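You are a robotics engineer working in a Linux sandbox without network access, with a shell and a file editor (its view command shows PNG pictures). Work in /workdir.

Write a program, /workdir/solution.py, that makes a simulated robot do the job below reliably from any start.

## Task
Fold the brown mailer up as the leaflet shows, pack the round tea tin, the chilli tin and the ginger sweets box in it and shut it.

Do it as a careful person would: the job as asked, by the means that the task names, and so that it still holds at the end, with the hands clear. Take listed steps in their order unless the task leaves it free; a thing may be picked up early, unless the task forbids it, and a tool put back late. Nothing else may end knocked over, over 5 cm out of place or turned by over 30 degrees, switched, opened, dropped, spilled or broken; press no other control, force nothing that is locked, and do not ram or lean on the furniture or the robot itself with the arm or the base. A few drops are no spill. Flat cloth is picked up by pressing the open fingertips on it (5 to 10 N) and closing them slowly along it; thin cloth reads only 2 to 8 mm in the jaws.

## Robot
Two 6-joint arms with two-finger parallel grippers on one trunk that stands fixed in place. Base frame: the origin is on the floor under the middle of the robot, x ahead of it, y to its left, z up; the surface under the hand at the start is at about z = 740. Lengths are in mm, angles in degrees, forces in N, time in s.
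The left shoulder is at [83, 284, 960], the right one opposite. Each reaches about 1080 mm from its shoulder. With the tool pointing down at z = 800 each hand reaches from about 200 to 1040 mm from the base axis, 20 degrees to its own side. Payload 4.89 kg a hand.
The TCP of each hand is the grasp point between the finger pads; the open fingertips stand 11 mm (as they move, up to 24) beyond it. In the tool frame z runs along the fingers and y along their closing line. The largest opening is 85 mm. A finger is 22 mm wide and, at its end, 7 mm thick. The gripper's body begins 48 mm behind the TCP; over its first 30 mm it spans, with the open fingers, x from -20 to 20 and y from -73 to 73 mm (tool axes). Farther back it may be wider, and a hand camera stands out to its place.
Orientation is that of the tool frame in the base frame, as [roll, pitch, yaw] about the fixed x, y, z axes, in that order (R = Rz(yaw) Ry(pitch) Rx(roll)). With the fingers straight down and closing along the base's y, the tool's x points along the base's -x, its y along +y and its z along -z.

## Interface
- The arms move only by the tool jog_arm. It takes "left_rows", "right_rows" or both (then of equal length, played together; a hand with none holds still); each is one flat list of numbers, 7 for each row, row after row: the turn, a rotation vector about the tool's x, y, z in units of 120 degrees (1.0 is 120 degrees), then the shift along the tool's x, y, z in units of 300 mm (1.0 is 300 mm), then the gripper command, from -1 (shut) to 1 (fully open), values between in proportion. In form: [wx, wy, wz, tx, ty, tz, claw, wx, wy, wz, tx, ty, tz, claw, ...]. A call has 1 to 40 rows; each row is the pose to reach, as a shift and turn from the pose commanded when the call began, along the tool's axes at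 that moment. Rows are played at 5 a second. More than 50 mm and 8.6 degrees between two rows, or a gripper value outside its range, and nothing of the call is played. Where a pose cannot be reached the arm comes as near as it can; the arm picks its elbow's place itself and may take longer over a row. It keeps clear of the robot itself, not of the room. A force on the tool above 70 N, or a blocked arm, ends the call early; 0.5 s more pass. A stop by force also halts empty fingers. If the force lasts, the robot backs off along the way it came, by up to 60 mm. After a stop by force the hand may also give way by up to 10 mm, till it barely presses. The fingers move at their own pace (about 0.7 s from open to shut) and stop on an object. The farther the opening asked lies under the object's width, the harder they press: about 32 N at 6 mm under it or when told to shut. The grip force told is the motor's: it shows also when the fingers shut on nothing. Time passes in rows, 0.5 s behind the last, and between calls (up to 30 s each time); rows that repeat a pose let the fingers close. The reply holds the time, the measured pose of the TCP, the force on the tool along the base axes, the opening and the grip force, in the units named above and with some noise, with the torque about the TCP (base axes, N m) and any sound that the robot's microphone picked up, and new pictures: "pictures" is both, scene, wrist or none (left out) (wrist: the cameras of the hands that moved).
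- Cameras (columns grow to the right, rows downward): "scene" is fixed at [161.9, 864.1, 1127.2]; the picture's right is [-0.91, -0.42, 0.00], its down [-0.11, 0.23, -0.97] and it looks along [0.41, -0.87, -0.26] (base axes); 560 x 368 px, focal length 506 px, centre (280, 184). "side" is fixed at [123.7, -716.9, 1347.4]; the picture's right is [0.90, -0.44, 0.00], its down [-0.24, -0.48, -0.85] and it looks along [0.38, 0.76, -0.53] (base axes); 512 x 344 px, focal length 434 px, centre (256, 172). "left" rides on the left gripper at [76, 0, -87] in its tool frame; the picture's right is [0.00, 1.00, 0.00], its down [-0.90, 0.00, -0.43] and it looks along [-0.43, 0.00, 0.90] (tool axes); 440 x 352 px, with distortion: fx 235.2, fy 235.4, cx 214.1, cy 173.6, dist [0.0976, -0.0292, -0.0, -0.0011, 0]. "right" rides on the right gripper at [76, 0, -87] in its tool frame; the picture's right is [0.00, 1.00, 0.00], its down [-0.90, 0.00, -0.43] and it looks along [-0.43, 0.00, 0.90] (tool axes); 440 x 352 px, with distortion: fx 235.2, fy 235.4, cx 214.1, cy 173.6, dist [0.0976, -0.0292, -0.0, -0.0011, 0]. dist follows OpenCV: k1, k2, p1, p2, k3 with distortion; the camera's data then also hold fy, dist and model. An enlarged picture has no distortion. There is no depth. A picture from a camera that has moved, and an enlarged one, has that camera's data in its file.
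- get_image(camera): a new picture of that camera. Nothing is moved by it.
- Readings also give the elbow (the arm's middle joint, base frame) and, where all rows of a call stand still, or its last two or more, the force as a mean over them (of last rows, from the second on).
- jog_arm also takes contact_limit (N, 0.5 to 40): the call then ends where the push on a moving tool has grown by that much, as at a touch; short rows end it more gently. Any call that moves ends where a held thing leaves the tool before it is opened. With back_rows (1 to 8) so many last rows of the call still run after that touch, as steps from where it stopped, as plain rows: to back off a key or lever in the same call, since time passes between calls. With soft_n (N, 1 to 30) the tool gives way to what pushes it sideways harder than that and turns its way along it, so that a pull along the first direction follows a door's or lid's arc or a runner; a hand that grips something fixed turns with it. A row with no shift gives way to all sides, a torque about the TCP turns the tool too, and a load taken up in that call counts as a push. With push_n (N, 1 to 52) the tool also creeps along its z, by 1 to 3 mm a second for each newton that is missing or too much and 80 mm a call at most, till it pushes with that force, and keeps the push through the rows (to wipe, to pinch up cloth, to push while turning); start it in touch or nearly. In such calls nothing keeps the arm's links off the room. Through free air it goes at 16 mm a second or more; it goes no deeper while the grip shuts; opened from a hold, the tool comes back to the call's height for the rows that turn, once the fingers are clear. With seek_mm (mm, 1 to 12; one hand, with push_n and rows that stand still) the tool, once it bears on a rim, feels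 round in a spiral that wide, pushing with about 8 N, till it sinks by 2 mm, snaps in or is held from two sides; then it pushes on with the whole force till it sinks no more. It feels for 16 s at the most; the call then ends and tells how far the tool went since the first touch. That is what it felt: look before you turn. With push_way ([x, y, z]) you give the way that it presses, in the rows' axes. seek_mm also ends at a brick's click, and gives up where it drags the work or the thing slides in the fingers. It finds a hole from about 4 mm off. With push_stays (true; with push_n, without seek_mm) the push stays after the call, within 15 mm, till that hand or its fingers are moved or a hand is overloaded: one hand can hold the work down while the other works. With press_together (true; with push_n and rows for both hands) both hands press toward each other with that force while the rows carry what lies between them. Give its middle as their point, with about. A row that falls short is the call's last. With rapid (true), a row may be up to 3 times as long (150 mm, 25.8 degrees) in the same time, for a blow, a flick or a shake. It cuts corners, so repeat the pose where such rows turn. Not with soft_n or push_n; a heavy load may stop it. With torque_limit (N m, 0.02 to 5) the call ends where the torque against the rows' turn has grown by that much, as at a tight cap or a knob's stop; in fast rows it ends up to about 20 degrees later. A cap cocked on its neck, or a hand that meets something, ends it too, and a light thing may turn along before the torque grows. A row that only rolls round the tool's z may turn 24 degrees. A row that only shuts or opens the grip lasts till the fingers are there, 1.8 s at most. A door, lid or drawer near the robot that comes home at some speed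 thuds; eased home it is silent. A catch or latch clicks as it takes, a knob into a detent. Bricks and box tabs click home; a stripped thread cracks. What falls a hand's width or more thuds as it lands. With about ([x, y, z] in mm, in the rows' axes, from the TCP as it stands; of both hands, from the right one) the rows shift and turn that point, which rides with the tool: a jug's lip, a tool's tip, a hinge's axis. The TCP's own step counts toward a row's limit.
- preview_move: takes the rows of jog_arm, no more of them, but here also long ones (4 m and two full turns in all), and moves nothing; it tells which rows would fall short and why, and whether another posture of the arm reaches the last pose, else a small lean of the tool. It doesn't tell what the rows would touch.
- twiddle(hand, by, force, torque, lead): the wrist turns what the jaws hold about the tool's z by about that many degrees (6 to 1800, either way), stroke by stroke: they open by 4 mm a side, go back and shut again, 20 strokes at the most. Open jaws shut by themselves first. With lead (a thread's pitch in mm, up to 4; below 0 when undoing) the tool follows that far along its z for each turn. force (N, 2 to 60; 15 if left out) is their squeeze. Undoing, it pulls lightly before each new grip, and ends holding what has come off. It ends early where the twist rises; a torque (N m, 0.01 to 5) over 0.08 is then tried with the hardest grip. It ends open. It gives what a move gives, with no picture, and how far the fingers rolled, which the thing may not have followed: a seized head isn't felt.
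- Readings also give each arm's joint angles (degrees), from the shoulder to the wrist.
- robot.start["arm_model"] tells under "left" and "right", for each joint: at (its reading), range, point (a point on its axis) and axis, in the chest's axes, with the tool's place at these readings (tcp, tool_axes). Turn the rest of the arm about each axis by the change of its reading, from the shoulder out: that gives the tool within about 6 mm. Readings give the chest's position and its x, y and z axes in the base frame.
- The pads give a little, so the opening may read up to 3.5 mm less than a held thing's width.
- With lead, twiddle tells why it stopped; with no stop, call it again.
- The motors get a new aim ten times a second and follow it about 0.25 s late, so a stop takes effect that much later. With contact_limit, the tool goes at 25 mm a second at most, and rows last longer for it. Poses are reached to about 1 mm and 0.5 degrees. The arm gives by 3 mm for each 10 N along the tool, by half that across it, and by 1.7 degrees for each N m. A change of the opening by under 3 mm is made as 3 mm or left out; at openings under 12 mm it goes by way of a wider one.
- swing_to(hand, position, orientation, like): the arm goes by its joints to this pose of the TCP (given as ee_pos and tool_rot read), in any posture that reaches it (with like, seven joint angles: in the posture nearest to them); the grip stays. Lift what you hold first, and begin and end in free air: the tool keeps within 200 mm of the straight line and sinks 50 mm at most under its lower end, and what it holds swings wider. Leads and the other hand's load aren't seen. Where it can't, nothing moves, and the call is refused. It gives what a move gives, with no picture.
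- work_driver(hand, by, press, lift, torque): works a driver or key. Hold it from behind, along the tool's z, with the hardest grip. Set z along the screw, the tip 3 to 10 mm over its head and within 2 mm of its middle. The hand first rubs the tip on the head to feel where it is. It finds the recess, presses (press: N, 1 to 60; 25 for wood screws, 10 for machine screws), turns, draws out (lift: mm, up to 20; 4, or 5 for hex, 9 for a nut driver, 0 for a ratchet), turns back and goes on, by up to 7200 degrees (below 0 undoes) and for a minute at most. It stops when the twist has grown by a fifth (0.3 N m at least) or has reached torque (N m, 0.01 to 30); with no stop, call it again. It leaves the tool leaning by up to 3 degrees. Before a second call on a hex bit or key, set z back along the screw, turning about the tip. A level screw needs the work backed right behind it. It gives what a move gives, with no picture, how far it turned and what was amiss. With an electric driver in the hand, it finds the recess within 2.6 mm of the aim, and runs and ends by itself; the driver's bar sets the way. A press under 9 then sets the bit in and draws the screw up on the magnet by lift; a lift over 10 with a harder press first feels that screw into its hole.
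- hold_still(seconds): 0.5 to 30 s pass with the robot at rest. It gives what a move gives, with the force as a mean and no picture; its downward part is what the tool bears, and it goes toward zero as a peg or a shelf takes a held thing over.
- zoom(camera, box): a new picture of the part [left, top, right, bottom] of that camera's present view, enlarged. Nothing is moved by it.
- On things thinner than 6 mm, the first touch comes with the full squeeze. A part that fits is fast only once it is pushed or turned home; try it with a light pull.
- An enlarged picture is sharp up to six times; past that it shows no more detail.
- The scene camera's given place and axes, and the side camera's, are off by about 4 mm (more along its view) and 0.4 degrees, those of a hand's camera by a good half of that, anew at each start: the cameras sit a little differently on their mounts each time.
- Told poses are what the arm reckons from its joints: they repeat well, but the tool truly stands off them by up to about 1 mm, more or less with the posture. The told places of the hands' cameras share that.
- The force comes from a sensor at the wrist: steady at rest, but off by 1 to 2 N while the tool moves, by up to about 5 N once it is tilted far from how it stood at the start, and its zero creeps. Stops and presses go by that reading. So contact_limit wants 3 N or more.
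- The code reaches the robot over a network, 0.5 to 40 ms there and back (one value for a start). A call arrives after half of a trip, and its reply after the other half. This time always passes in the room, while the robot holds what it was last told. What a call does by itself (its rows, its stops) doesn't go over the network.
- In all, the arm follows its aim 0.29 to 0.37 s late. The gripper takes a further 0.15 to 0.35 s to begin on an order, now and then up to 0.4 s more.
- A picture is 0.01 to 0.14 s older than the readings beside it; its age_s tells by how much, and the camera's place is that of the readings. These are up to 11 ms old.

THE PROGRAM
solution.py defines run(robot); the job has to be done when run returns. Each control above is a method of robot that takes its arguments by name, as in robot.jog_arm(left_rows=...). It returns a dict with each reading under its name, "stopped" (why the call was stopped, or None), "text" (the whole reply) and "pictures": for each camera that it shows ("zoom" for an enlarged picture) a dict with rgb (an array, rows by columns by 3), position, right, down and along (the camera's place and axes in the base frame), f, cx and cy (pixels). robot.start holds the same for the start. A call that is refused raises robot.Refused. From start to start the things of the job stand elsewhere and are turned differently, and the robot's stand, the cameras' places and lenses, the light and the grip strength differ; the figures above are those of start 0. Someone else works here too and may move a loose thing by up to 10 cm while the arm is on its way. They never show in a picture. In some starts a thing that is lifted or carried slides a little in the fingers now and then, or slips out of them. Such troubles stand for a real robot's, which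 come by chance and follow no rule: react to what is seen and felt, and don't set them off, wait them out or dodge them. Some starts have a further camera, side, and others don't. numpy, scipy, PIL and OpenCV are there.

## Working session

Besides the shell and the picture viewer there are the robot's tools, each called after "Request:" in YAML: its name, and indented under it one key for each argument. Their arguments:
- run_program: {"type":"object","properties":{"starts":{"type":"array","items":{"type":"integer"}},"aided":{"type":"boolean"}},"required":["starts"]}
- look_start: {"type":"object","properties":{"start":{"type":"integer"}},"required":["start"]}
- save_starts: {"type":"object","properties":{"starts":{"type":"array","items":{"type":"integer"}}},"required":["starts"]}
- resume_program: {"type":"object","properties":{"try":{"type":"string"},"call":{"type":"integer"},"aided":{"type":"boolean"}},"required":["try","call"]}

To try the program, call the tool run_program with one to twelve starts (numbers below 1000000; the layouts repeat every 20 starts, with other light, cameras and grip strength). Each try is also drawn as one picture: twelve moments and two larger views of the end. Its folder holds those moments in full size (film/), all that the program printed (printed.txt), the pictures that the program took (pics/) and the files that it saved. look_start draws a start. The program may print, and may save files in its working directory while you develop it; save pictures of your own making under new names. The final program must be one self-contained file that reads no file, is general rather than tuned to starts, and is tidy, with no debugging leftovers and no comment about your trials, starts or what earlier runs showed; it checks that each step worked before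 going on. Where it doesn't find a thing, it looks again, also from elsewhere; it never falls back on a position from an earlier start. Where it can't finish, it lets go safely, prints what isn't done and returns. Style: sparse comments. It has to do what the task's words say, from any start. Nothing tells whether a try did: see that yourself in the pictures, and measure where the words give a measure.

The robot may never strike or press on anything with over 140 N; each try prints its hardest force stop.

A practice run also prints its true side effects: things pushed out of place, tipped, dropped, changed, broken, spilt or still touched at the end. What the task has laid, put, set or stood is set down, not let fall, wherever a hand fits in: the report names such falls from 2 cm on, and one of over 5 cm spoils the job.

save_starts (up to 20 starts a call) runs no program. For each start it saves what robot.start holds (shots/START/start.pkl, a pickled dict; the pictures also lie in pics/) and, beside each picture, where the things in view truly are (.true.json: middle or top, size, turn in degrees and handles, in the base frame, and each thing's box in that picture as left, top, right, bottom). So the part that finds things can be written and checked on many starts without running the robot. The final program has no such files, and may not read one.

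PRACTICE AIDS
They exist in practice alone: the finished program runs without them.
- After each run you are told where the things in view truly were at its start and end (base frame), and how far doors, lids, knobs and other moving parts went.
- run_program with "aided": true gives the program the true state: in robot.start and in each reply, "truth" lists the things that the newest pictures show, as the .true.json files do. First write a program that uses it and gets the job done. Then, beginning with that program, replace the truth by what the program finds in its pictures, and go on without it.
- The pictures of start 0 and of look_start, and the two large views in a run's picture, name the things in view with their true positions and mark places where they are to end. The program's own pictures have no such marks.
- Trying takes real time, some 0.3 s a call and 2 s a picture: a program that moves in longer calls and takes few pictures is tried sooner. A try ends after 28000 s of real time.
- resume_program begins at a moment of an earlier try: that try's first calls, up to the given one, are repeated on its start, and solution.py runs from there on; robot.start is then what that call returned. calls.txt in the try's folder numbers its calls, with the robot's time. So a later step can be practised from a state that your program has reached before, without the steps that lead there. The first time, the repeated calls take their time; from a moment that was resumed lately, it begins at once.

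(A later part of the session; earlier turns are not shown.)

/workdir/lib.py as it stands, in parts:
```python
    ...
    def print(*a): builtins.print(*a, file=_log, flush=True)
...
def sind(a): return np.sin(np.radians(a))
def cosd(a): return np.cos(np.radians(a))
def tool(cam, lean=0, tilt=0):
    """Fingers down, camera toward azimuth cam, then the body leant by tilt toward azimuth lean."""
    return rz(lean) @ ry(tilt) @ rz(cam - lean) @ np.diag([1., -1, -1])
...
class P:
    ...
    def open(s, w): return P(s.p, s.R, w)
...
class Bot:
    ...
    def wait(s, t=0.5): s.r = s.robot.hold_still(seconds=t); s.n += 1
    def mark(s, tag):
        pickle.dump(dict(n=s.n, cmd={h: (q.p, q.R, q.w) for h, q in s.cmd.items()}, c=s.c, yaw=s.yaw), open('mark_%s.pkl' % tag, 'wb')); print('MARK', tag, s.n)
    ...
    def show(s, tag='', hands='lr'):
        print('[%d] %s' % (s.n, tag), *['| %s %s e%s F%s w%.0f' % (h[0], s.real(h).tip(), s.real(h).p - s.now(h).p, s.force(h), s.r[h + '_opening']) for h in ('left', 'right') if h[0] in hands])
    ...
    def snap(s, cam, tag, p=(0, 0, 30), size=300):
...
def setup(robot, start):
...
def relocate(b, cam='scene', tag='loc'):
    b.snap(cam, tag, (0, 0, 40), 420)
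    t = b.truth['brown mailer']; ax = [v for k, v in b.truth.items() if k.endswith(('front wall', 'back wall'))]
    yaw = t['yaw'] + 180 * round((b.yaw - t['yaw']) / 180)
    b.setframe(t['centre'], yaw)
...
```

```bash
cd /workdir; ./L; ./M 4 0.6 over rel
```

```text
/workdir/runs/020_start18
[3] pre | l [-22.0 -123.5 0.4] e[0.0 -2.2 0.7] F[-0.7 -7.5 3.9] w0 | r [15.0 81.6 8.1] e[-0.1 0.9 7.3] F[0.2 -1.1 22.2] w71
[4] up | l [-21.7 15.6 149.8] e[0.3 -0.9 -0.3] F[-0.6 -1.5 0.5] w0 | r [15.1 83.4 8.2] e[0.1 2.7 7.4] F[-0.2 3.3 20.6] w71
   <6 rest> box [0.4 10.0 29.0] yaw -0 tilt 30, back 30, front 13, Louter 1, Router 1
   <8 straddle> box [0.3 9.0 28.0] yaw -0 tilt 29, back 29, front 13, Louter 1, Router 1
[10] grasp | l [-40.0 18.9 136.2] e[-0.0 -0.2 -0.6] F[0.2 -0.6 0.4] w3 | r [15.1 83.3 8.2] e[0.1 2.6 7.4] F[-0.8 3.1 21.0] w71
   <11 grasp> box [0.4 38.0 52.0] yaw -0 tilt 70, back 70, front 20, Louter 2, Router 2
[12] 36 | l [-39.9 -31.0 99.2] e[0.0 0.1 0.4] F[-0.3 1.6 1.5] w3 | r [15.1 83.2 8.2] e[0.1 2.5 7.4] F[-0.4 2.9 21.2] w71
[14] flat | l [-40.3 -51.5 35.3] e[-0.3 0.5 -0.0] F[0.3 0.1 2.4] w3 | r [200.0 -0.4 199.4] e[0.1 -0.4 -0.4] F[0.4 0.2 1.4] w69
   <15 flat> box [0.1 3.0 2.0] yaw -0 tilt 0, back 31, front 89, Louter 1, Router 1
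   <19 loc> box [9.4 11.7 2.0] yaw -0 tilt 0, back 29, front 46, Louter 1
MARK started 19
[24] top | l [-174.4 1.1 6.5] e[0.5 1.1 7.2] F[-0.4 -1.3 19.0] w72 | r [0.1 -5.0 87.3] e[0.1 -0.4 0.5] F[-0.2 -0.1 2.6] w0
[24] held 0 s (0 real) | l [-174.4 1.1 6.5] e[0.5 1.1 7.2] F[-0.4 -1.3 19.0] w72 | r [0.1 -5.0 87.3] e[0.1 -0.4 0.5] F[-0.2 -0.1 2.6] w0
   <25 over> box [1.0 -0.0 2.0] yaw 0 tilt 0, back 76, front 46, lid 87, tuck flap 1
   <27 rel> box [1.0 -0.0 2.0] yaw 0 tilt 0, back 44, front 46, lid 44, tuck flap 1
[28] top | l [-174.4 1.1 6.5] e[0.5 1.1 7.2] F[-0.6 -1.6 19.1] w72 | r [-0.0 -4.9 87.6] e[0.0 -0.3 0.8] F[0.6 -0.3 1.3] w0
[29] held 30 s (15 real) | l [-174.4 1.2 6.5] e[0.5 1.2 7.2] F[-0.5 -1.4 19.0] w72 | r [-0.1 -4.9 87.7] e[-0.1 -0.3 0.9] F[0.2 -0.2 1.3] w0
   <30 over> box [1.0 -0.0 2.0] yaw 0 tilt 0, back 71, front 46, lid 92, tuck flap 1
   <32 rel> box [1.0 -0.0 2.0] yaw 0 tilt 0, back 45, front 46, lid 53, tuck flap 1
[33] top | l [-174.4 1.2 6.5] e[0.5 1.2 7.2] F[-0.4 -1.1 18.6] w72 | r [-0.1 -5.0 87.3] e[-0.1 -0.4 0.5] F[0.5 0.4 1.4] w0
[35] held 60 s (33 real) | l [-174.4 1.2 6.5] e[0.5 1.2 7.2] F[-0.4 -1.2 18.7] w72 | r [-0.3 -4.9 87.4] e[-0.2 -0.3 0.6] F[0.3 0.5 1.0] w0
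   <36 over> box [1.0 1.0 2.0] yaw 0 tilt 0, back 64, front 46, lid 98, tuck flap 1
   <38 rel> box [1.0 1.0 2.0] yaw 0 tilt 0, back 46, front 46, lid 58, tuck flap 1
[39] top | l [-174.4 1.2 6.5] e[0.5 1.2 7.2] F[-0.4 -1.5 18.3] w72 | r [0.2 -5.4 87.7] e[0.3 -0.9 0.9] F[0.2 -0.1 0.6] w0
[43] held 120 s (61 real) | l [-174.3 1.3 6.4] e[0.6 1.3 7.1] F[-0.3 -1.1 18.2] w72 | r [0.2 -5.3 87.8] e[0.3 -0.8 1.0] F[0.2 0.2 0.8] w0
   <44 over> box [1.0 1.0 2.0] yaw 0 tilt 0, back 64, front 46, lid 98, tuck flap 1
   <46 rel> box [1.0 1.0 2.0] yaw 0 tilt 0, back 46, front 46, lid 58, tuck flap 1
MARK back 46
```

View /workdir/v/m.png

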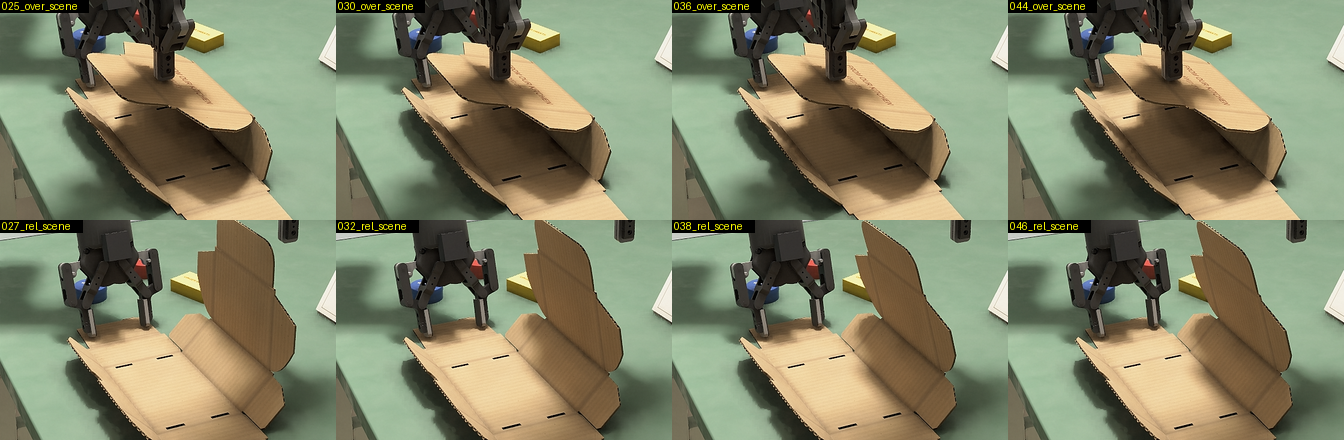

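```bash
cd /workdir; cat > steps.py <<'EOF'
def start_walls(b):
    H = lambda y, z, t=45: at((15, y, z), tool(270, 90, t), 70, x=-11)
    F = lambda y, z: at((-22, y, z), tool(270), 0, x=-11)
    b.go(right=[H(100, 150), H(100, 14)], left=[F(-120, 200), F(-120, 12)])
    b.go(right=H(100, -5), left=F(-118, -0.3), v=5)
    R = 166.7
    def arc(a, out=0):
        r = R - np.interp(a, [0, 8, 25, 50, 80], [2.5, 3.5, 4.5, 6, 14]) + out
        return F(54 - r * cosd(a), -0.3 + r * sind(a))
    b.go(left=[arc(0)] * 2, v=3); b.show('pre')
    b.go(left=[arc(a) for a in np.arange(2, 109, 3)], v=15); b.show('up')
    b.snap('scene', 'up', (0, 0, 80), 400)
    b.go(left=[arc(a, np.interp(a, [45, 60, 90], [25, 6, 0])) for a in np.arange(100, 44, -6)])
    b.snap('scene', 'rest', (0, 0, 80), 400)
    K = lambda a, w=0: at((-40, 56 - 108 * cosd(a), 1.5 + 108 * sind(a) + 34), tool(180), w)
    b.go(left=[F(-70, 160), K(55, 85) + A(0, -35, 50), K(55, 85) + A(0, -30, -5)])
    b.snap('scene', 'straddle', (0, 0, 80), 400)
    b.go(left=[K(62, 15)] + [K(62)] * 4); b.show('grasp')
    b.snap('scene', 'grasp', (0, 0, 80), 400)
    b.go(left=K(52))
    b.go(right=[H(100, 20).open(78), H(100, 20).open(78) + A(100, 0, 60), at((260, 60, 200), tool(0, 0, 20), 70)])
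    b.go(left=[K(a) for a in np.arange(45, -1, -5)]); b.show('flat')
    b.snap('scene', 'flat', (0, 0, 80), 400)
def front_over(b, tops, y0=-52):
    Q = lambda t, w=0, r=34: at((-40, y0 + r * sind(t), 1.5 + r * cosd(t)), tool(180, 90, t), w)
    for top, t in tops:
        for a in range(10, top - 90, 10): b.go(left=[Q(a)] * 2); b.show('f %d' % (a + 90), 'l')
        b.go(left=[Q(top - 90)] * 2); b.show('f %d' % top, 'l'); print(b.r['left_moment'])
        if t: b.wait(t); b.show('held', 'l'); print(b.r['left_moment'])
        b.snap('scene', 'over', (0, 0, 60), 400)
        b.go(left=[Q(a) for a in np.arange(top - 95, -6, -5)])
    b.go(left=[Q(-5, 30)] * 4 + [Q(-5, 30, 110)])
    relocate(b)
def hold_side(b, h, z=-5):
    s = 1 if h == 'right' else -1; az = 90 - 90 * s
    H = lambda z: at((s * 185, 0, z), tool(az, az, 20), 70, x=11)
    b.go(**{h: [H(120), H(14)]}); b.go(**{h: H(z)}, v=5)
def back_over(b, tops):
    F = lambda a, r, t: at((-30, 54 + r * cosd(a) + 1.5 * sind(a), 1.5 + r * sind(a) - 1.5 * cosd(a)), tool(70, 90, t), 0, x=-11, y=-6.5 * np.sign(tool(70)[1, 1]))
    b.go(right=[F(50, 260, 10) + A(150, -40, 60), F(50, 260, 10), F(40, 215, 10), F(55, 200, 15), F(70, 185, 27), F(78, 150, 30), F(86, 110, 30), F(92, 50, 30)]); b.show('down')
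    b.snap('scene', 'down', (0, 0, 80), 400)
    for top, t in tops:
        for a in list(range(100, top, 10)) + [top]:
            b.go(right=[F(a, 50, np.interp(a, [92, 130], [30, 10]))] * 2); b.show('b %d' % a)
        if t: b.wait(t); b.show('held')
        b.snap('scene', 'over', (0, 0, 60), 400)
        b.go(right=[F(a, 50, np.interp(a, [92, 130], [30, 10])) for a in np.arange(top - 8, 65, -8)] + [F(70, 50, 35) + A(0, 20, 0)])
        b.snap('scene', 'rel', (0, 0, 80), 400)
    b.go(right=[F(60, 120, 30), F(65, 280, 20)])
    b.snap('scene', 'rel', (0, 0, 80), 400)
EOF
cat > exp.py <<'EOF'
def run(robot):
    b = setup(robot, 18)
    start_walls(b); b.mark('started')
    front_over(b, [(138, 30)]); b.mark('front')
    b.go(left=at((-185, 0, 150), tool(180, 180, 20), 70, x=11))
    hold_side(b, 'left'); b.mark('hold')
    back_over(b, [(138, 30)]); b.mark('back')
EOF
```

```text
(no output)
```

Request:
run_program:
  starts: [18]
  aided: true

```text
start 18: the program ran to its end; ended at 131 s after 42 calls; force stops 0; side effects: parcel left inner is still touched; picture: runs/021_start18/film.png
truly, at the start (base frame, mm): brown mailer middle [460.0, -147.0, 741.0], turned -88.0 degrees; round tea tin middle [468.0, 153.0, 751.0], turned 128.0 degrees; brown mailer inside top [464.0, -147.0, 743.0], turned -88.0 degrees; chilli tin middle [572.0, 208.0, 752.0], turned 128.0 degrees; ginger sweets box middle [619.0, 106.0, 750.0], turned -68.0 degrees; brown mailer right back ear middle [546.0, -253.0, 741.0], turned to 0.0 degrees (shut 90.0, open 0.0); brown mailer right lid wing middle [629.0, -240.0, 741.0], turned to 0.0 degrees (shut 90.0, open 0.0); brown mailer right outer wall middle [464.0, -265.0, 741.0], turned to -0.0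 degrees (shut 90.0, open 0.0); brown mailer right wall top middle [465.0, -298.0, 741.0], turned to 0.0 degrees (shut 90.0, open 0.0); brown mailer right inner wall middle [467.0, -330.0, 741.0], turned to 0.0 degrees (shut 90.0, open 0.0); brown mailer back wall middle [543.0, -144.0, 741.0], turned to -0.0 degrees (shut 90.0, open 0.0); brown mailer lid middle [625.0, -141.0, 741.0], turned to -0.0 degrees (shut 90.0, open 0.0); brown mailer right front ear middle [382.0, -259.0, 741.0], turned to -0.0 degrees (shut 90.0, open 0.0); brown mailer tuck flap middle [703.0, -138.0, 741.0], turned to -0.0 degrees (shut 90.0, open 0.0); brown mailer front wall middle [377.0, -150.0, 741.0], turned to 0.0 degrees (shut 90.0, open 0.0); mailer leaflet middle [864.0, -226.0, 873.0], turned -85.0 degrees
truly, at the end (base frame, mm): brown mailer middle [462.0, -146.0, 742.0], turned -88.0 degrees; round tea tin middle [468.0, 153.0, 751.0], turned 128.0 degrees; brown mailer inside top [466.0, -146.0, 743.0], turned -88.0 degrees; chilli tin middle [572.0, 208.0, 752.0], turned 128.0 degrees; ginger sweets box middle [619.0, 106.0, 750.0], turned -68.0 degrees; brown mailer left inner wall middle [457.0, 37.0, 741.0], turned to 0.2 degrees (shut 90.0, open 0.0); brown mailer left wall top middle [458.0, 4.0, 741.0], turned to -0.2 degrees (shut 90.0, open 0.0); brown mailer left outer wall middle [459.0, -28.0, 742.0], turned to -0.0 degrees (shut 90.0, open 0.0); brown mailer left front ear middle [383.0, -40.0, 759.0], turned to -0.0 degrees (shut 90.0, open 0.0); brown mailer left back ear middle [539.0, -36.0, 753.0], turned to 0.1 degrees (shut 90.0, open 0.0); brown mailer left lid wing middle [616.0, -43.0, 785.0], turned to 0.1 degrees (shut 90.0, open 0.0); brown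 mailer front wall middle [386.0, -149.0, 760.0], turned to 38.6 degrees (shut 90.0, open 0.0); brown mailer back wall middle [544.0, -144.0, 753.0], turned to 23.0 degrees (shut 90.0, open 0.0); brown mailer tuck flap middle [691.0, -140.0, 815.0], turned to -0.0 degrees (shut 90.0, open 0.0); brown mailer lid middle [619.0, -142.0, 785.0], turned to -0.1 degrees (shut 90.0, open 0.0); brown mailer right lid wing middle [622.0, -240.0, 785.0], turned to 0.4 degrees (shut 90.0, open 0.0)
truly, parts that move: brown mailer right back ear turns from 90 (shut) to 0 (open) degrees: 0 at the start, 0 to 0.2 on the way, 0.2 at the end; brown mailer right lid wing turns from 90 (shut) to 0 (open) degrees: 0 at the start, 0 to 0.4 on the way, 0.4 at the end; brown mailer right outer wall turns from 90 (shut) to 0 (open) degrees: -0 at the start, -0 to 2.1 on the way, 0.8 at the end; brown mailer right wall top turns from 90 (shut) to 0 (open) degrees: 0 at the start, 0 to 0 on the way, -0 at the end; brown mailer right inner wall turns from 90 (shut) to 0 (open) degrees: 0 at the start, 0 to 0 on the way, -0 at the end; brown mailer back wall turns from 90 (shut) to 0 (open) degrees: -0 at the start, -0 to 25.6 on the way, 23 at the end; brown mailer lid turns from 90 (shut) to 0 (open) degrees: -0 at the start, -0.1 to 0.5 on the way, -0.1 at the end; brown mailer right front ear turns from 90 (shut) to 0 (open) degrees: -0 at the start, -0 to -0 on the way, -0 at the end
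```

```bash
cd /workdir; ./L; ./M 4 0.6
```

```text
/workdir/runs/021_start18
  [1] ['left hand out of reach, approached as far as the arm can: row 16 (row 16: the arm would meet the other arm; short by 11.0 mm and 0.0 degrees)', 'stopped in row 16 (left hand): the arm was blocked (arm near the other arm); the commanded pose is now the measured one']
[4] pre | l [-23.3 -123.8 0.3] e[-1.3 -2.5 0.6] F[-0.4 -4.8 1.2] w0 | r [14.9 92.0 10.5] e[-0.2 -0.3 7.6] F[1.9 -2.7 26.8] w70
  [5] ['left hand out of reach, approached as far as the arm can: row 11 (row 11: the arm would meet the other arm; short by 5.0 mm and 0.0 degrees)']
[5] up | l [-24.1 -101.8 81.4] e[0.0 0.0 0.0] F[-2.3 -11.8 4.1] w0 | r [14.7 93.0 10.5] e[-0.3 0.6 7.6] F[0.9 -0.6 25.8] w71
   <6 up> box [-0.8 6.0 25.0] yaw -0 tilt 26, back 26, front 9
  [7] ['left hand out of reach, approached as far as the arm can: row 14 (row 14: the arm would meet the other arm; short by 7.0 mm and 0.0 degrees)']
   <8 rest> box [-0.7 8.0 24.0] yaw -0 tilt 25, back 24, front 39, Router 2
  [9] ['left hand out of reach, approached as far as the arm can: row 1 (row 1: the arm would meet the other arm; short by 24.0 mm and 0.0 degrees)']
   <10 straddle> box [-0.7 8.0 24.0] yaw -0 tilt 25, back 24, front 39, Router 2
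[11] grasp | l [-40.0 5.4 130.6] e[-0.1 0.1 -0.3] F[-0.1 -0.6 -0.2] w0 | r [14.9 94.5 10.5] e[-0.2 2.0 7.5] F[0.2 5.5 23.4] w71
   <12 grasp> box [-0.7 8.0 24.0] yaw -0 tilt 25, back 24, front 39, Louter 2, Router 2
[15] flat | l [-40.2 -51.6 35.2] e[-0.2 0.4 -0.3] F[-0.6 0.1 0.4] w0 | r [260.4 59.9 200.0] e[0.2 -0.1 -0.6] F[0.7 0.1 1.6] w72
   <16 flat> box [-0.9 3.0 7.0] yaw -0 tilt 6, back 24, front 39, Louter 1, Router 1
MARK started 16
[17] f 100 | l [-39.6 -46.2 35.1] e[0.3 -0.1 0.1] F[0.0 0.3 -0.3] w0
[18] f 110 | l [-40.4 -40.6 32.9] e[-0.4 -0.2 -0.5] F[1.0 -0.6 -0.7] w0
[19] f 120 | l [-40.5 -35.1 30.5] e[-0.5 -0.1 -0.4] F[0.5 -1.0 -1.1] w0
[20] f 130 | l [-39.8 -30.1 27.2] e[0.1 0.0 -0.3] F[0.7 -1.2 -1.2] w0
[21] f 138 | l [-39.9 -26.8 24.0] e[0.1 -0.1 -0.2] F[0.5 -1.0 -1.6] w0
[0.05, 0.09, -0.06]
[22] held | l [-39.9 -26.8 24.0] e[0.1 -0.1 -0.2] F[0.4 -0.9 -1.6] w0
[0.05, 0.09, -0.05]
   <23 over> box [-0.9 2.0 1.0] yaw -0 tilt 0, back 24, front 39, Louter 1, Router 1
   <26 loc> box [-0.9 2.0 1.0] yaw -0 tilt 0, back 24, front 39, Louter 1, Router 1
MARK front 26
MARK hold 29
[30] down | l [-174.3 0.2 6.4] e[0.5 0.3 7.2] F[-1.9 -2.7 18.4] w72 | r [-32.7 64.2 46.2] e[-0.4 -0.5 1.0] F[-0.4 1.5 1.8] w0
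   <31 down> box [0.0 0.0 2.0] yaw 0 tilt 0, back 24
[32] b 100 | l [-174.3 0.2 6.3] e[0.5 0.3 7.1] F[-1.3 -2.4 18.1] w72 | r [-32.5 57.3 46.2] e[-0.2 -0.8 0.6] F[-0.6 1.4 1.8] w0
[33] b 110 | l [-174.3 0.2 6.3] e[0.5 0.3 7.1] F[-1.6 -2.1 18.1] w72 | r [-33.0 50.2 45.4] e[-0.5 0.1 0.8] F[-0.7 0.8 1.5] w0
[34] b 120 | l [-174.3 0.2 6.3] e[0.5 0.3 7.1] F[-1.4 -2.2 18.2] w72 | r [-32.4 42.0 42.7] e[0.0 -0.4 0.5] F[-0.2 1.1 0.7] w0
[35] b 130 | l [-174.3 0.2 6.4] e[0.5 0.3 7.2] F[-1.3 -2.1 18.3] w72 | r [-32.5 35.0 39.6] e[-0.1 -0.3 1.0] F[-0.6 0.9 0.7] w0
[36] b 138 | l [-174.3 0.2 6.3] e[0.5 0.3 7.1] F[-1.4 -2.0 18.5] w72 | r [-32.4 29.7 34.1] e[0.0 -0.5 0.2] F[-0.4 0.5 0.7] w0
[37] held | l [-174.3 0.2 6.3] e[0.5 0.3 7.1] F[-1.1 -2.3 18.3] w72 | r [-32.4 29.8 34.2] e[0.0 -0.4 0.3] F[-0.7 0.7 0.6] w0
   <38 over> box [0.0 0.0 2.0] yaw 0 tilt 0, back 24, front 39, Router 1
   <40 rel> box [0.0 0.0 2.0] yaw 0 tilt 0, back 23
   <42 rel> box [0.0 0.0 2.0] yaw 0 tilt 0, back 23, front 39
MARK back 42
```

View /workdir/v/m.png

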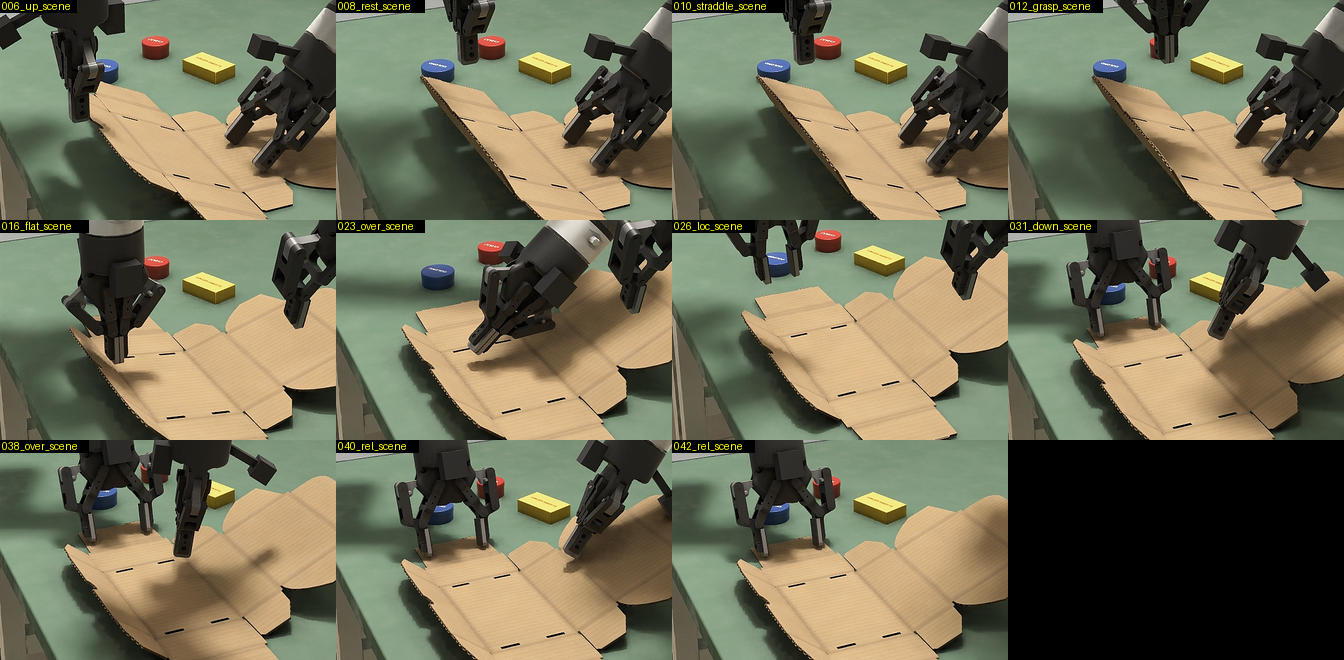

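```bash
cd /workdir && ls && cat lib.py && cat steps.py && cat exp.py && cat solution.py
```

```text
L
M
exp.py
geo.py
h.py
kin.py
lib.py
mont.py
pics
rect.py
res.pkl
runs
shots
solution.py
start0
steps.py
t1.py
t2.py
tab.py
v
import numpy as np, pickle, time, json, os
from scipy.spatial.transform import Rotation as Rot
from PIL import Image
np.set_printoptions(precision=1, suppress=True, linewidth=200, formatter={'float': lambda x: '%.1f' % x})
_log = open('log.txt', 'a') if '__file__' not in globals() else None
if _log:
    import builtins
    def print(*a): builtins.print(*a, file=_log, flush=True)
A = lambda *v: np.array(v, float)
def rx(a): return Rot.from_euler('x', a, degrees=True).as_matrix()
def ry(a): return Rot.from_euler('y', a, degrees=True).as_matrix()
def rz(a): return Rot.from_euler('z', a, degrees=True).as_matrix()
def sind(a): return np.sin(np.radians(a))
def cosd(a): return np.cos(np.radians(a))
def tool(cam, lean=0, tilt=0):
    """Fingers down, camera toward azimuth cam, then the body leant by tilt toward azimuth lean."""
    return rz(lean) @ ry(tilt) @ rz(cam - lean) @ np.diag([1., -1, -1])
def reach(w):
    return 11 + np.sqrt(57.5**2 - (37 - (85 - w) / 2)**2) - 44
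class P:
    def __init__(s, p, R, w): s.p, s.R, s.w = np.array(p, float), np.array(R, float), float(w)
    def __add__(s, d): return P(s.p + d, s.R, s.w)
    def open(s, w): return P(s.p, s.R, w)
    def tip(s, x=0, y=0, z=0): return s.p + s.R @ A(x, y, reach(s.w) + z)
def at(p, R, w=0, x=0, y=0, z=0):
    return P(np.array(p, float) - R @ A(x, y, reach(w) + z), R, w)
def mix(a, b, t):
    v = Rot.from_matrix(a.R.T @ b.R).as_rotvec()
    return P(a.p + (b.p - a.p) * t, a.R @ Rot.from_rotvec(v * t).as_matrix(), a.w + (b.w - a.w) * t)
def nrows(a, b, v, om):
    return int(np.ceil(max(np.linalg.norm(b.p - a.p) / v, np.degrees(Rot.from_matrix(a.R.T @ b.R).magnitude()) / om, 1e-3)))
class Bot:
    def __init__(s, robot):
        s.robot = robot; s.r = robot.start; s.cmd = {}; s.n = 0
        s.c, s.M = np.zeros(3), np.eye(3)
        for h in ('left', 'right'): s.sync(h); s.cmd[h].w = min(85, max(0, s.r[h + '_opening']))
    def setframe(s, c, yaw): s.c, s.M, s.yaw = A(c[0], c[1], 740), rz(yaw), yaw
    def meas(s, h): return P(s.r[h + '_ee_pos'], Rot.from_euler('xyz', s.r[h + '_tool_rot'], degrees=True).as_matrix(), s.r[h + '_opening'])
    def sync(s, h):
        w = s.cmd[h].w if h in s.cmd else 85
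        s.cmd[h] = s.meas(h).open(w)
    def W(s, q): return P(s.c + s.M @ q.p, s.M @ q.R, q.w)
    def Lc(s, q): return P(s.M.T @ (q.p - s.c), s.M.T @ q.R, q.w)
    def now(s, h): return s.Lc(s.cmd[h])
    def real(s, h): return s.Lc(s.meas(h))
    def force(s, h): return s.M.T @ np.array(s.r[h + '_force'])
    def rows(s, h, seq):
        c = s.cmd[h]; out = []
        for q in seq:
            out += list(Rot.from_matrix(c.R.T @ q.R).as_rotvec(degrees=True) / 120) + list(c.R.T @ (q.p - c.p) / 300) + [min(1, max(-1, q.w / 42.5 - 1))]
        return [float(x) for x in out]
    def go(s, left=None, right=None, v=30, om=7, **kw):
        ways = {h: [s.W(q) for q in (w if isinstance(w, list) else [w])] for h, w in (('left', left), ('right', right)) if w is not None}
        n = max(len(w) for w in ways.values())
        seq = {h: [] for h in ways}; last = {h: s.cmd[h] for h in ways}
        for i in range(n):
            nxt = {h: w[min(i, len(w) - 1)] for h, w in ways.items()}
            k = max(nrows(last[h], nxt[h], v, om) for h in ways)
            for h in ways: seq[h] += [mix(last[h], nxt[h], j / k) for j in range(1, k + 1)]
            last = nxt
        n = len(next(iter(seq.values())))
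        for i in range(0, n, 40):
            s.r = s.robot.jog_arm(**{h + '_rows': s.rows(h, q[i:i + 40]) for h, q in seq.items()}, **kw); s.n += 1
            for h in seq: s.cmd[h] = seq[h][i:i + 40][-1]
            extra = [l for l in s.r['text'].split('\n') if not l.startswith(('time', 'left_', 'right_', 'chest', 'left joints', 'right joints', 'stops so far'))]
            if (extra or s.r["stopped"]) and "as was asked" not in s.r["text"]: print('  [%d]' % s.n, extra or s.r['stopped'])
            if s.r['stopped'] or 'out of reach' in s.r['text']:
                for h in s.cmd:
                    if s.r['stopped'] or h + ' hand out of reach' in s.r['text']: s.sync(h)
                return False
        return True
    def wait(s, t=0.5): s.r = s.robot.hold_still(seconds=t); s.n += 1
    def mark(s, tag):
        pickle.dump(dict(n=s.n, cmd={h: (q.p, q.R, q.w) for h, q in s.cmd.items()}, c=s.c, yaw=s.yaw), open('mark_%s.pkl' % tag, 'wb')); print('MARK', tag, s.n)
    def load(s, run, tag):
        d = pickle.load(open('/workdir/runs/%s/mark_%s.pkl' % (run, tag), 'rb'))
        s.n = d['n']; s.cmd = {h: P(*q) for h, q in d['cmd'].items()}; s.setframe(d['c'], d['yaw'])
    def show(s, tag='', hands='lr'):
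        print('[%d] %s' % (s.n, tag), *['| %s %s e%s F%s w%.0f' % (h[0], s.real(h).tip(), s.real(h).p - s.now(h).p, s.force(h), s.r[h + '_opening']) for h in ('left', 'right') if h[0] in hands])
    def campose(s, cam):
        if cam in ('left', 'right'):
            q = s.meas(cam); ax = lambda *v: q.R @ A(*v)
            return dict(position=q.p + ax(76, 0, -87), right=ax(0, 1, 0), down=ax(-.9028, 0, -.4301), along=ax(-.4301, 0, .9028), f=235, cx=214, cy=174, size=(440, 352))
        p = s.fixed[cam]; return p
    def snap(s, cam, tag, p=(0, 0, 30), size=300):
        c = s.campose(cam); d = s.c + s.M @ A(*p) - c['position']; z = d @ c['along']
        u, v = c['f'] * d @ c['right'] / z + c['cx'], c['f'] * d @ c['down'] / z + c['cy']
        Wd, Ht = c['size']; a = min(Wd / 2, c['f'] * size / z / 2); b = a * Ht / Wd
        u = min(max(u, a), Wd - a); v = min(max(v, b), Ht - b)
        r = s.robot.zoom(camera=cam, box=[int(u - a), int(v - b), int(u + a), int(v + b)]); s.n += 1
        os.makedirs('s', exist_ok=True)
        Image.fromarray(r['pictures']['zoom']['rgb']).save('s/%03d_%s_%s.png' % (s.n, tag, cam))
        s.truth = {t['name']: t for t in r.get('truth', [])}
        o = []
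        for k, t in sorted(s.truth.items()):
            if 'now' in t: o.append('%s %.0f' % (k[13:].replace('right ', 'R').replace('left ', 'L').replace(' wall', '').replace('wall ', ''), t['now']))
            elif k == 'brown mailer': o.insert(0, 'box %s yaw %.0f tilt %s' % (s.M.T @ (A(*t['centre']) - s.c), t['yaw'] - s.yaw, t['tilt']))
        print('   <%d %s>' % (s.n, tag), ', '.join(x for x in o if not x.endswith((' 0', ' -0')) or x.startswith('box')))
        return r
def setup(robot, start):
    b = Bot(robot)
    d = pickle.load(open('/workdir/shots/%d/start.pkl' % start, 'rb'))
    b.fixed = {k: dict(p, size=p['rgb'].shape[1::-1]) for k, p in d['pictures'].items() if k in ('scene', 'side')}
    T = {}
    for k in d['pictures']:
        for t in json.load(open('/workdir/shots/%d/pics/000_%s.true.json' % (start, k)))['things']: T[t['name']] = t
    c = A(*T['brown mailer']['centre']); v = A(*T['brown mailer tuck flap']['centre']) - c
    b.setframe(c, np.degrees(np.arctan2(v[1], v[0])) - 90); b.T = T
    return b
def relocate(b, cam='scene', tag='loc'):
    b.snap(cam, tag, (0, 0, 40), 420)
    t = b.truth['brown mailer']; ax = [v for k, v in b.truth.items() if k.endswith(('front wall', 'back wall'))]
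    yaw = t['yaw'] + 180 * round((b.yaw - t['yaw']) / 180)
    b.setframe(t['centre'], yaw)
def ang(b, name): return b.truth['brown mailer ' + name]['now']
def start_walls(b):
    H = lambda y, z, t=45: at((15, y, z), tool(270, 90, t), 70, x=-11)
    F = lambda y, z: at((-22, y, z), tool(270), 0, x=-11)
    b.go(right=[H(100, 150), H(100, 14)], left=[F(-120, 200), F(-120, 12)])
    b.go(right=H(100, -5), left=F(-118, -0.3), v=5)
    R = 166.7
    def arc(a, out=0):
        r = R - np.interp(a, [0, 8, 25, 50, 80], [2.5, 3.5, 4.5, 6, 14]) + out
        return F(54 - r * cosd(a), -0.3 + r * sind(a))
    b.go(left=[arc(0)] * 2, v=3); b.show('pre')
    b.go(left=[arc(a) for a in np.arange(2, 109, 3)], v=15); b.show('up')
    b.snap('scene', 'up', (0, 0, 80), 400)
    b.go(left=[arc(a, np.interp(a, [45, 60, 90], [25, 6, 0])) for a in np.arange(100, 44, -6)])
    b.snap('scene', 'rest', (0, 0, 80), 400)
    K = lambda a, w=0: at((-40, 56 - 108 * cosd(a), 1.5 + 108 * sind(a) + 34), tool(180), w)
    b.go(left=[F(-70, 160), K(55, 85) + A(0, -35, 50), K(55, 85) + A(0, -30, -5)])
    b.snap('scene', 'straddle', (0, 0, 80), 400)
    b.go(left=[K(62, 15)] + [K(62)] * 4); b.show('grasp')
    b.snap('scene', 'grasp', (0, 0, 80), 400)
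    b.go(left=K(52))
    b.go(right=[H(100, 20).open(78), H(100, 20).open(78) + A(100, 0, 60), at((260, 60, 200), tool(0, 0, 20), 70)])
    b.go(left=[K(a) for a in np.arange(45, -1, -5)]); b.show('flat')
    b.snap('scene', 'flat', (0, 0, 80), 400)
def front_over(b, tops, y0=-52):
    Q = lambda t, w=0, r=34: at((-40, y0 + r * sind(t), 1.5 + r * cosd(t)), tool(180, 90, t), w)
    for top, t in tops:
        for a in range(10, top - 90, 10): b.go(left=[Q(a)] * 2); b.show('f %d' % (a + 90), 'l')
        b.go(left=[Q(top - 90)] * 2); b.show('f %d' % top, 'l'); print(b.r['left_moment'])
        if t: b.wait(t); b.show('held', 'l'); print(b.r['left_moment'])
        b.snap('scene', 'over', (0, 0, 60), 400)
        b.go(left=[Q(a) for a in np.arange(top - 95, -6, -5)])
    b.go(left=[Q(-5, 30)] * 4 + [Q(-5, 30, 110)])
    relocate(b)
def hold_side(b, h, z=-5):
    s = 1 if h == 'right' else -1; az = 90 - 90 * s
    H = lambda z: at((s * 185, 0, z), tool(az, az, 20), 70, x=11)
    b.go(**{h: [H(120), H(14)]}); b.go(**{h: H(z)}, v=5)
def back_over(b, tops):
    F = lambda a, r, t: at((-30, 54 + r * cosd(a) + 1.5 * sind(a), 1.5 + r * sind(a) - 1.5 * cosd(a)), tool(70, 90, t), 0, x=-11, y=-6.5 * np.sign(tool(70)[1, 1]))
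    b.go(right=[F(50, 260, 10) + A(150, -40, 60), F(50, 260, 10), F(40, 215, 10), F(55, 200, 15), F(70, 185, 27), F(78, 150, 30), F(86, 110, 30), F(92, 50, 30)]); b.show('down')
    b.snap('scene', 'down', (0, 0, 80), 400)
    for top, t in tops:
        for a in list(range(100, top, 10)) + [top]:
            b.go(right=[F(a, 50, np.interp(a, [92, 130], [30, 10]))] * 2); b.show('b %d' % a)
        if t: b.wait(t); b.show('held')
        b.snap('scene', 'over', (0, 0, 60), 400)
        b.go(right=[F(a, 50, np.interp(a, [92, 130], [30, 10])) for a in np.arange(top - 8, 65, -8)] + [F(70, 50, 35) + A(0, 20, 0)])
        b.snap('scene', 'rel', (0, 0, 80), 400)
    b.go(right=[F(60, 120, 30), F(65, 280, 20)])
    b.snap('scene', 'rel', (0, 0, 80), 400)
def run(robot):
    b = setup(robot, 18)
    start_walls(b); b.mark('started')
    front_over(b, [(138, 30)]); b.mark('front')
    b.go(left=at((-185, 0, 150), tool(180, 180, 20), 70, x=11))
    hold_side(b, 'left'); b.mark('hold')
    back_over(b, [(138, 30)]); b.mark('back')
def run(robot):
    g = {}
    for f in ('lib.py', 'steps.py', 'exp.py'):
        src = open('/workdir/' + f).read()
        open(f, 'w').write(src)
        exec(compile(src, f, 'exec'), g)
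    g['run'](robot)
```

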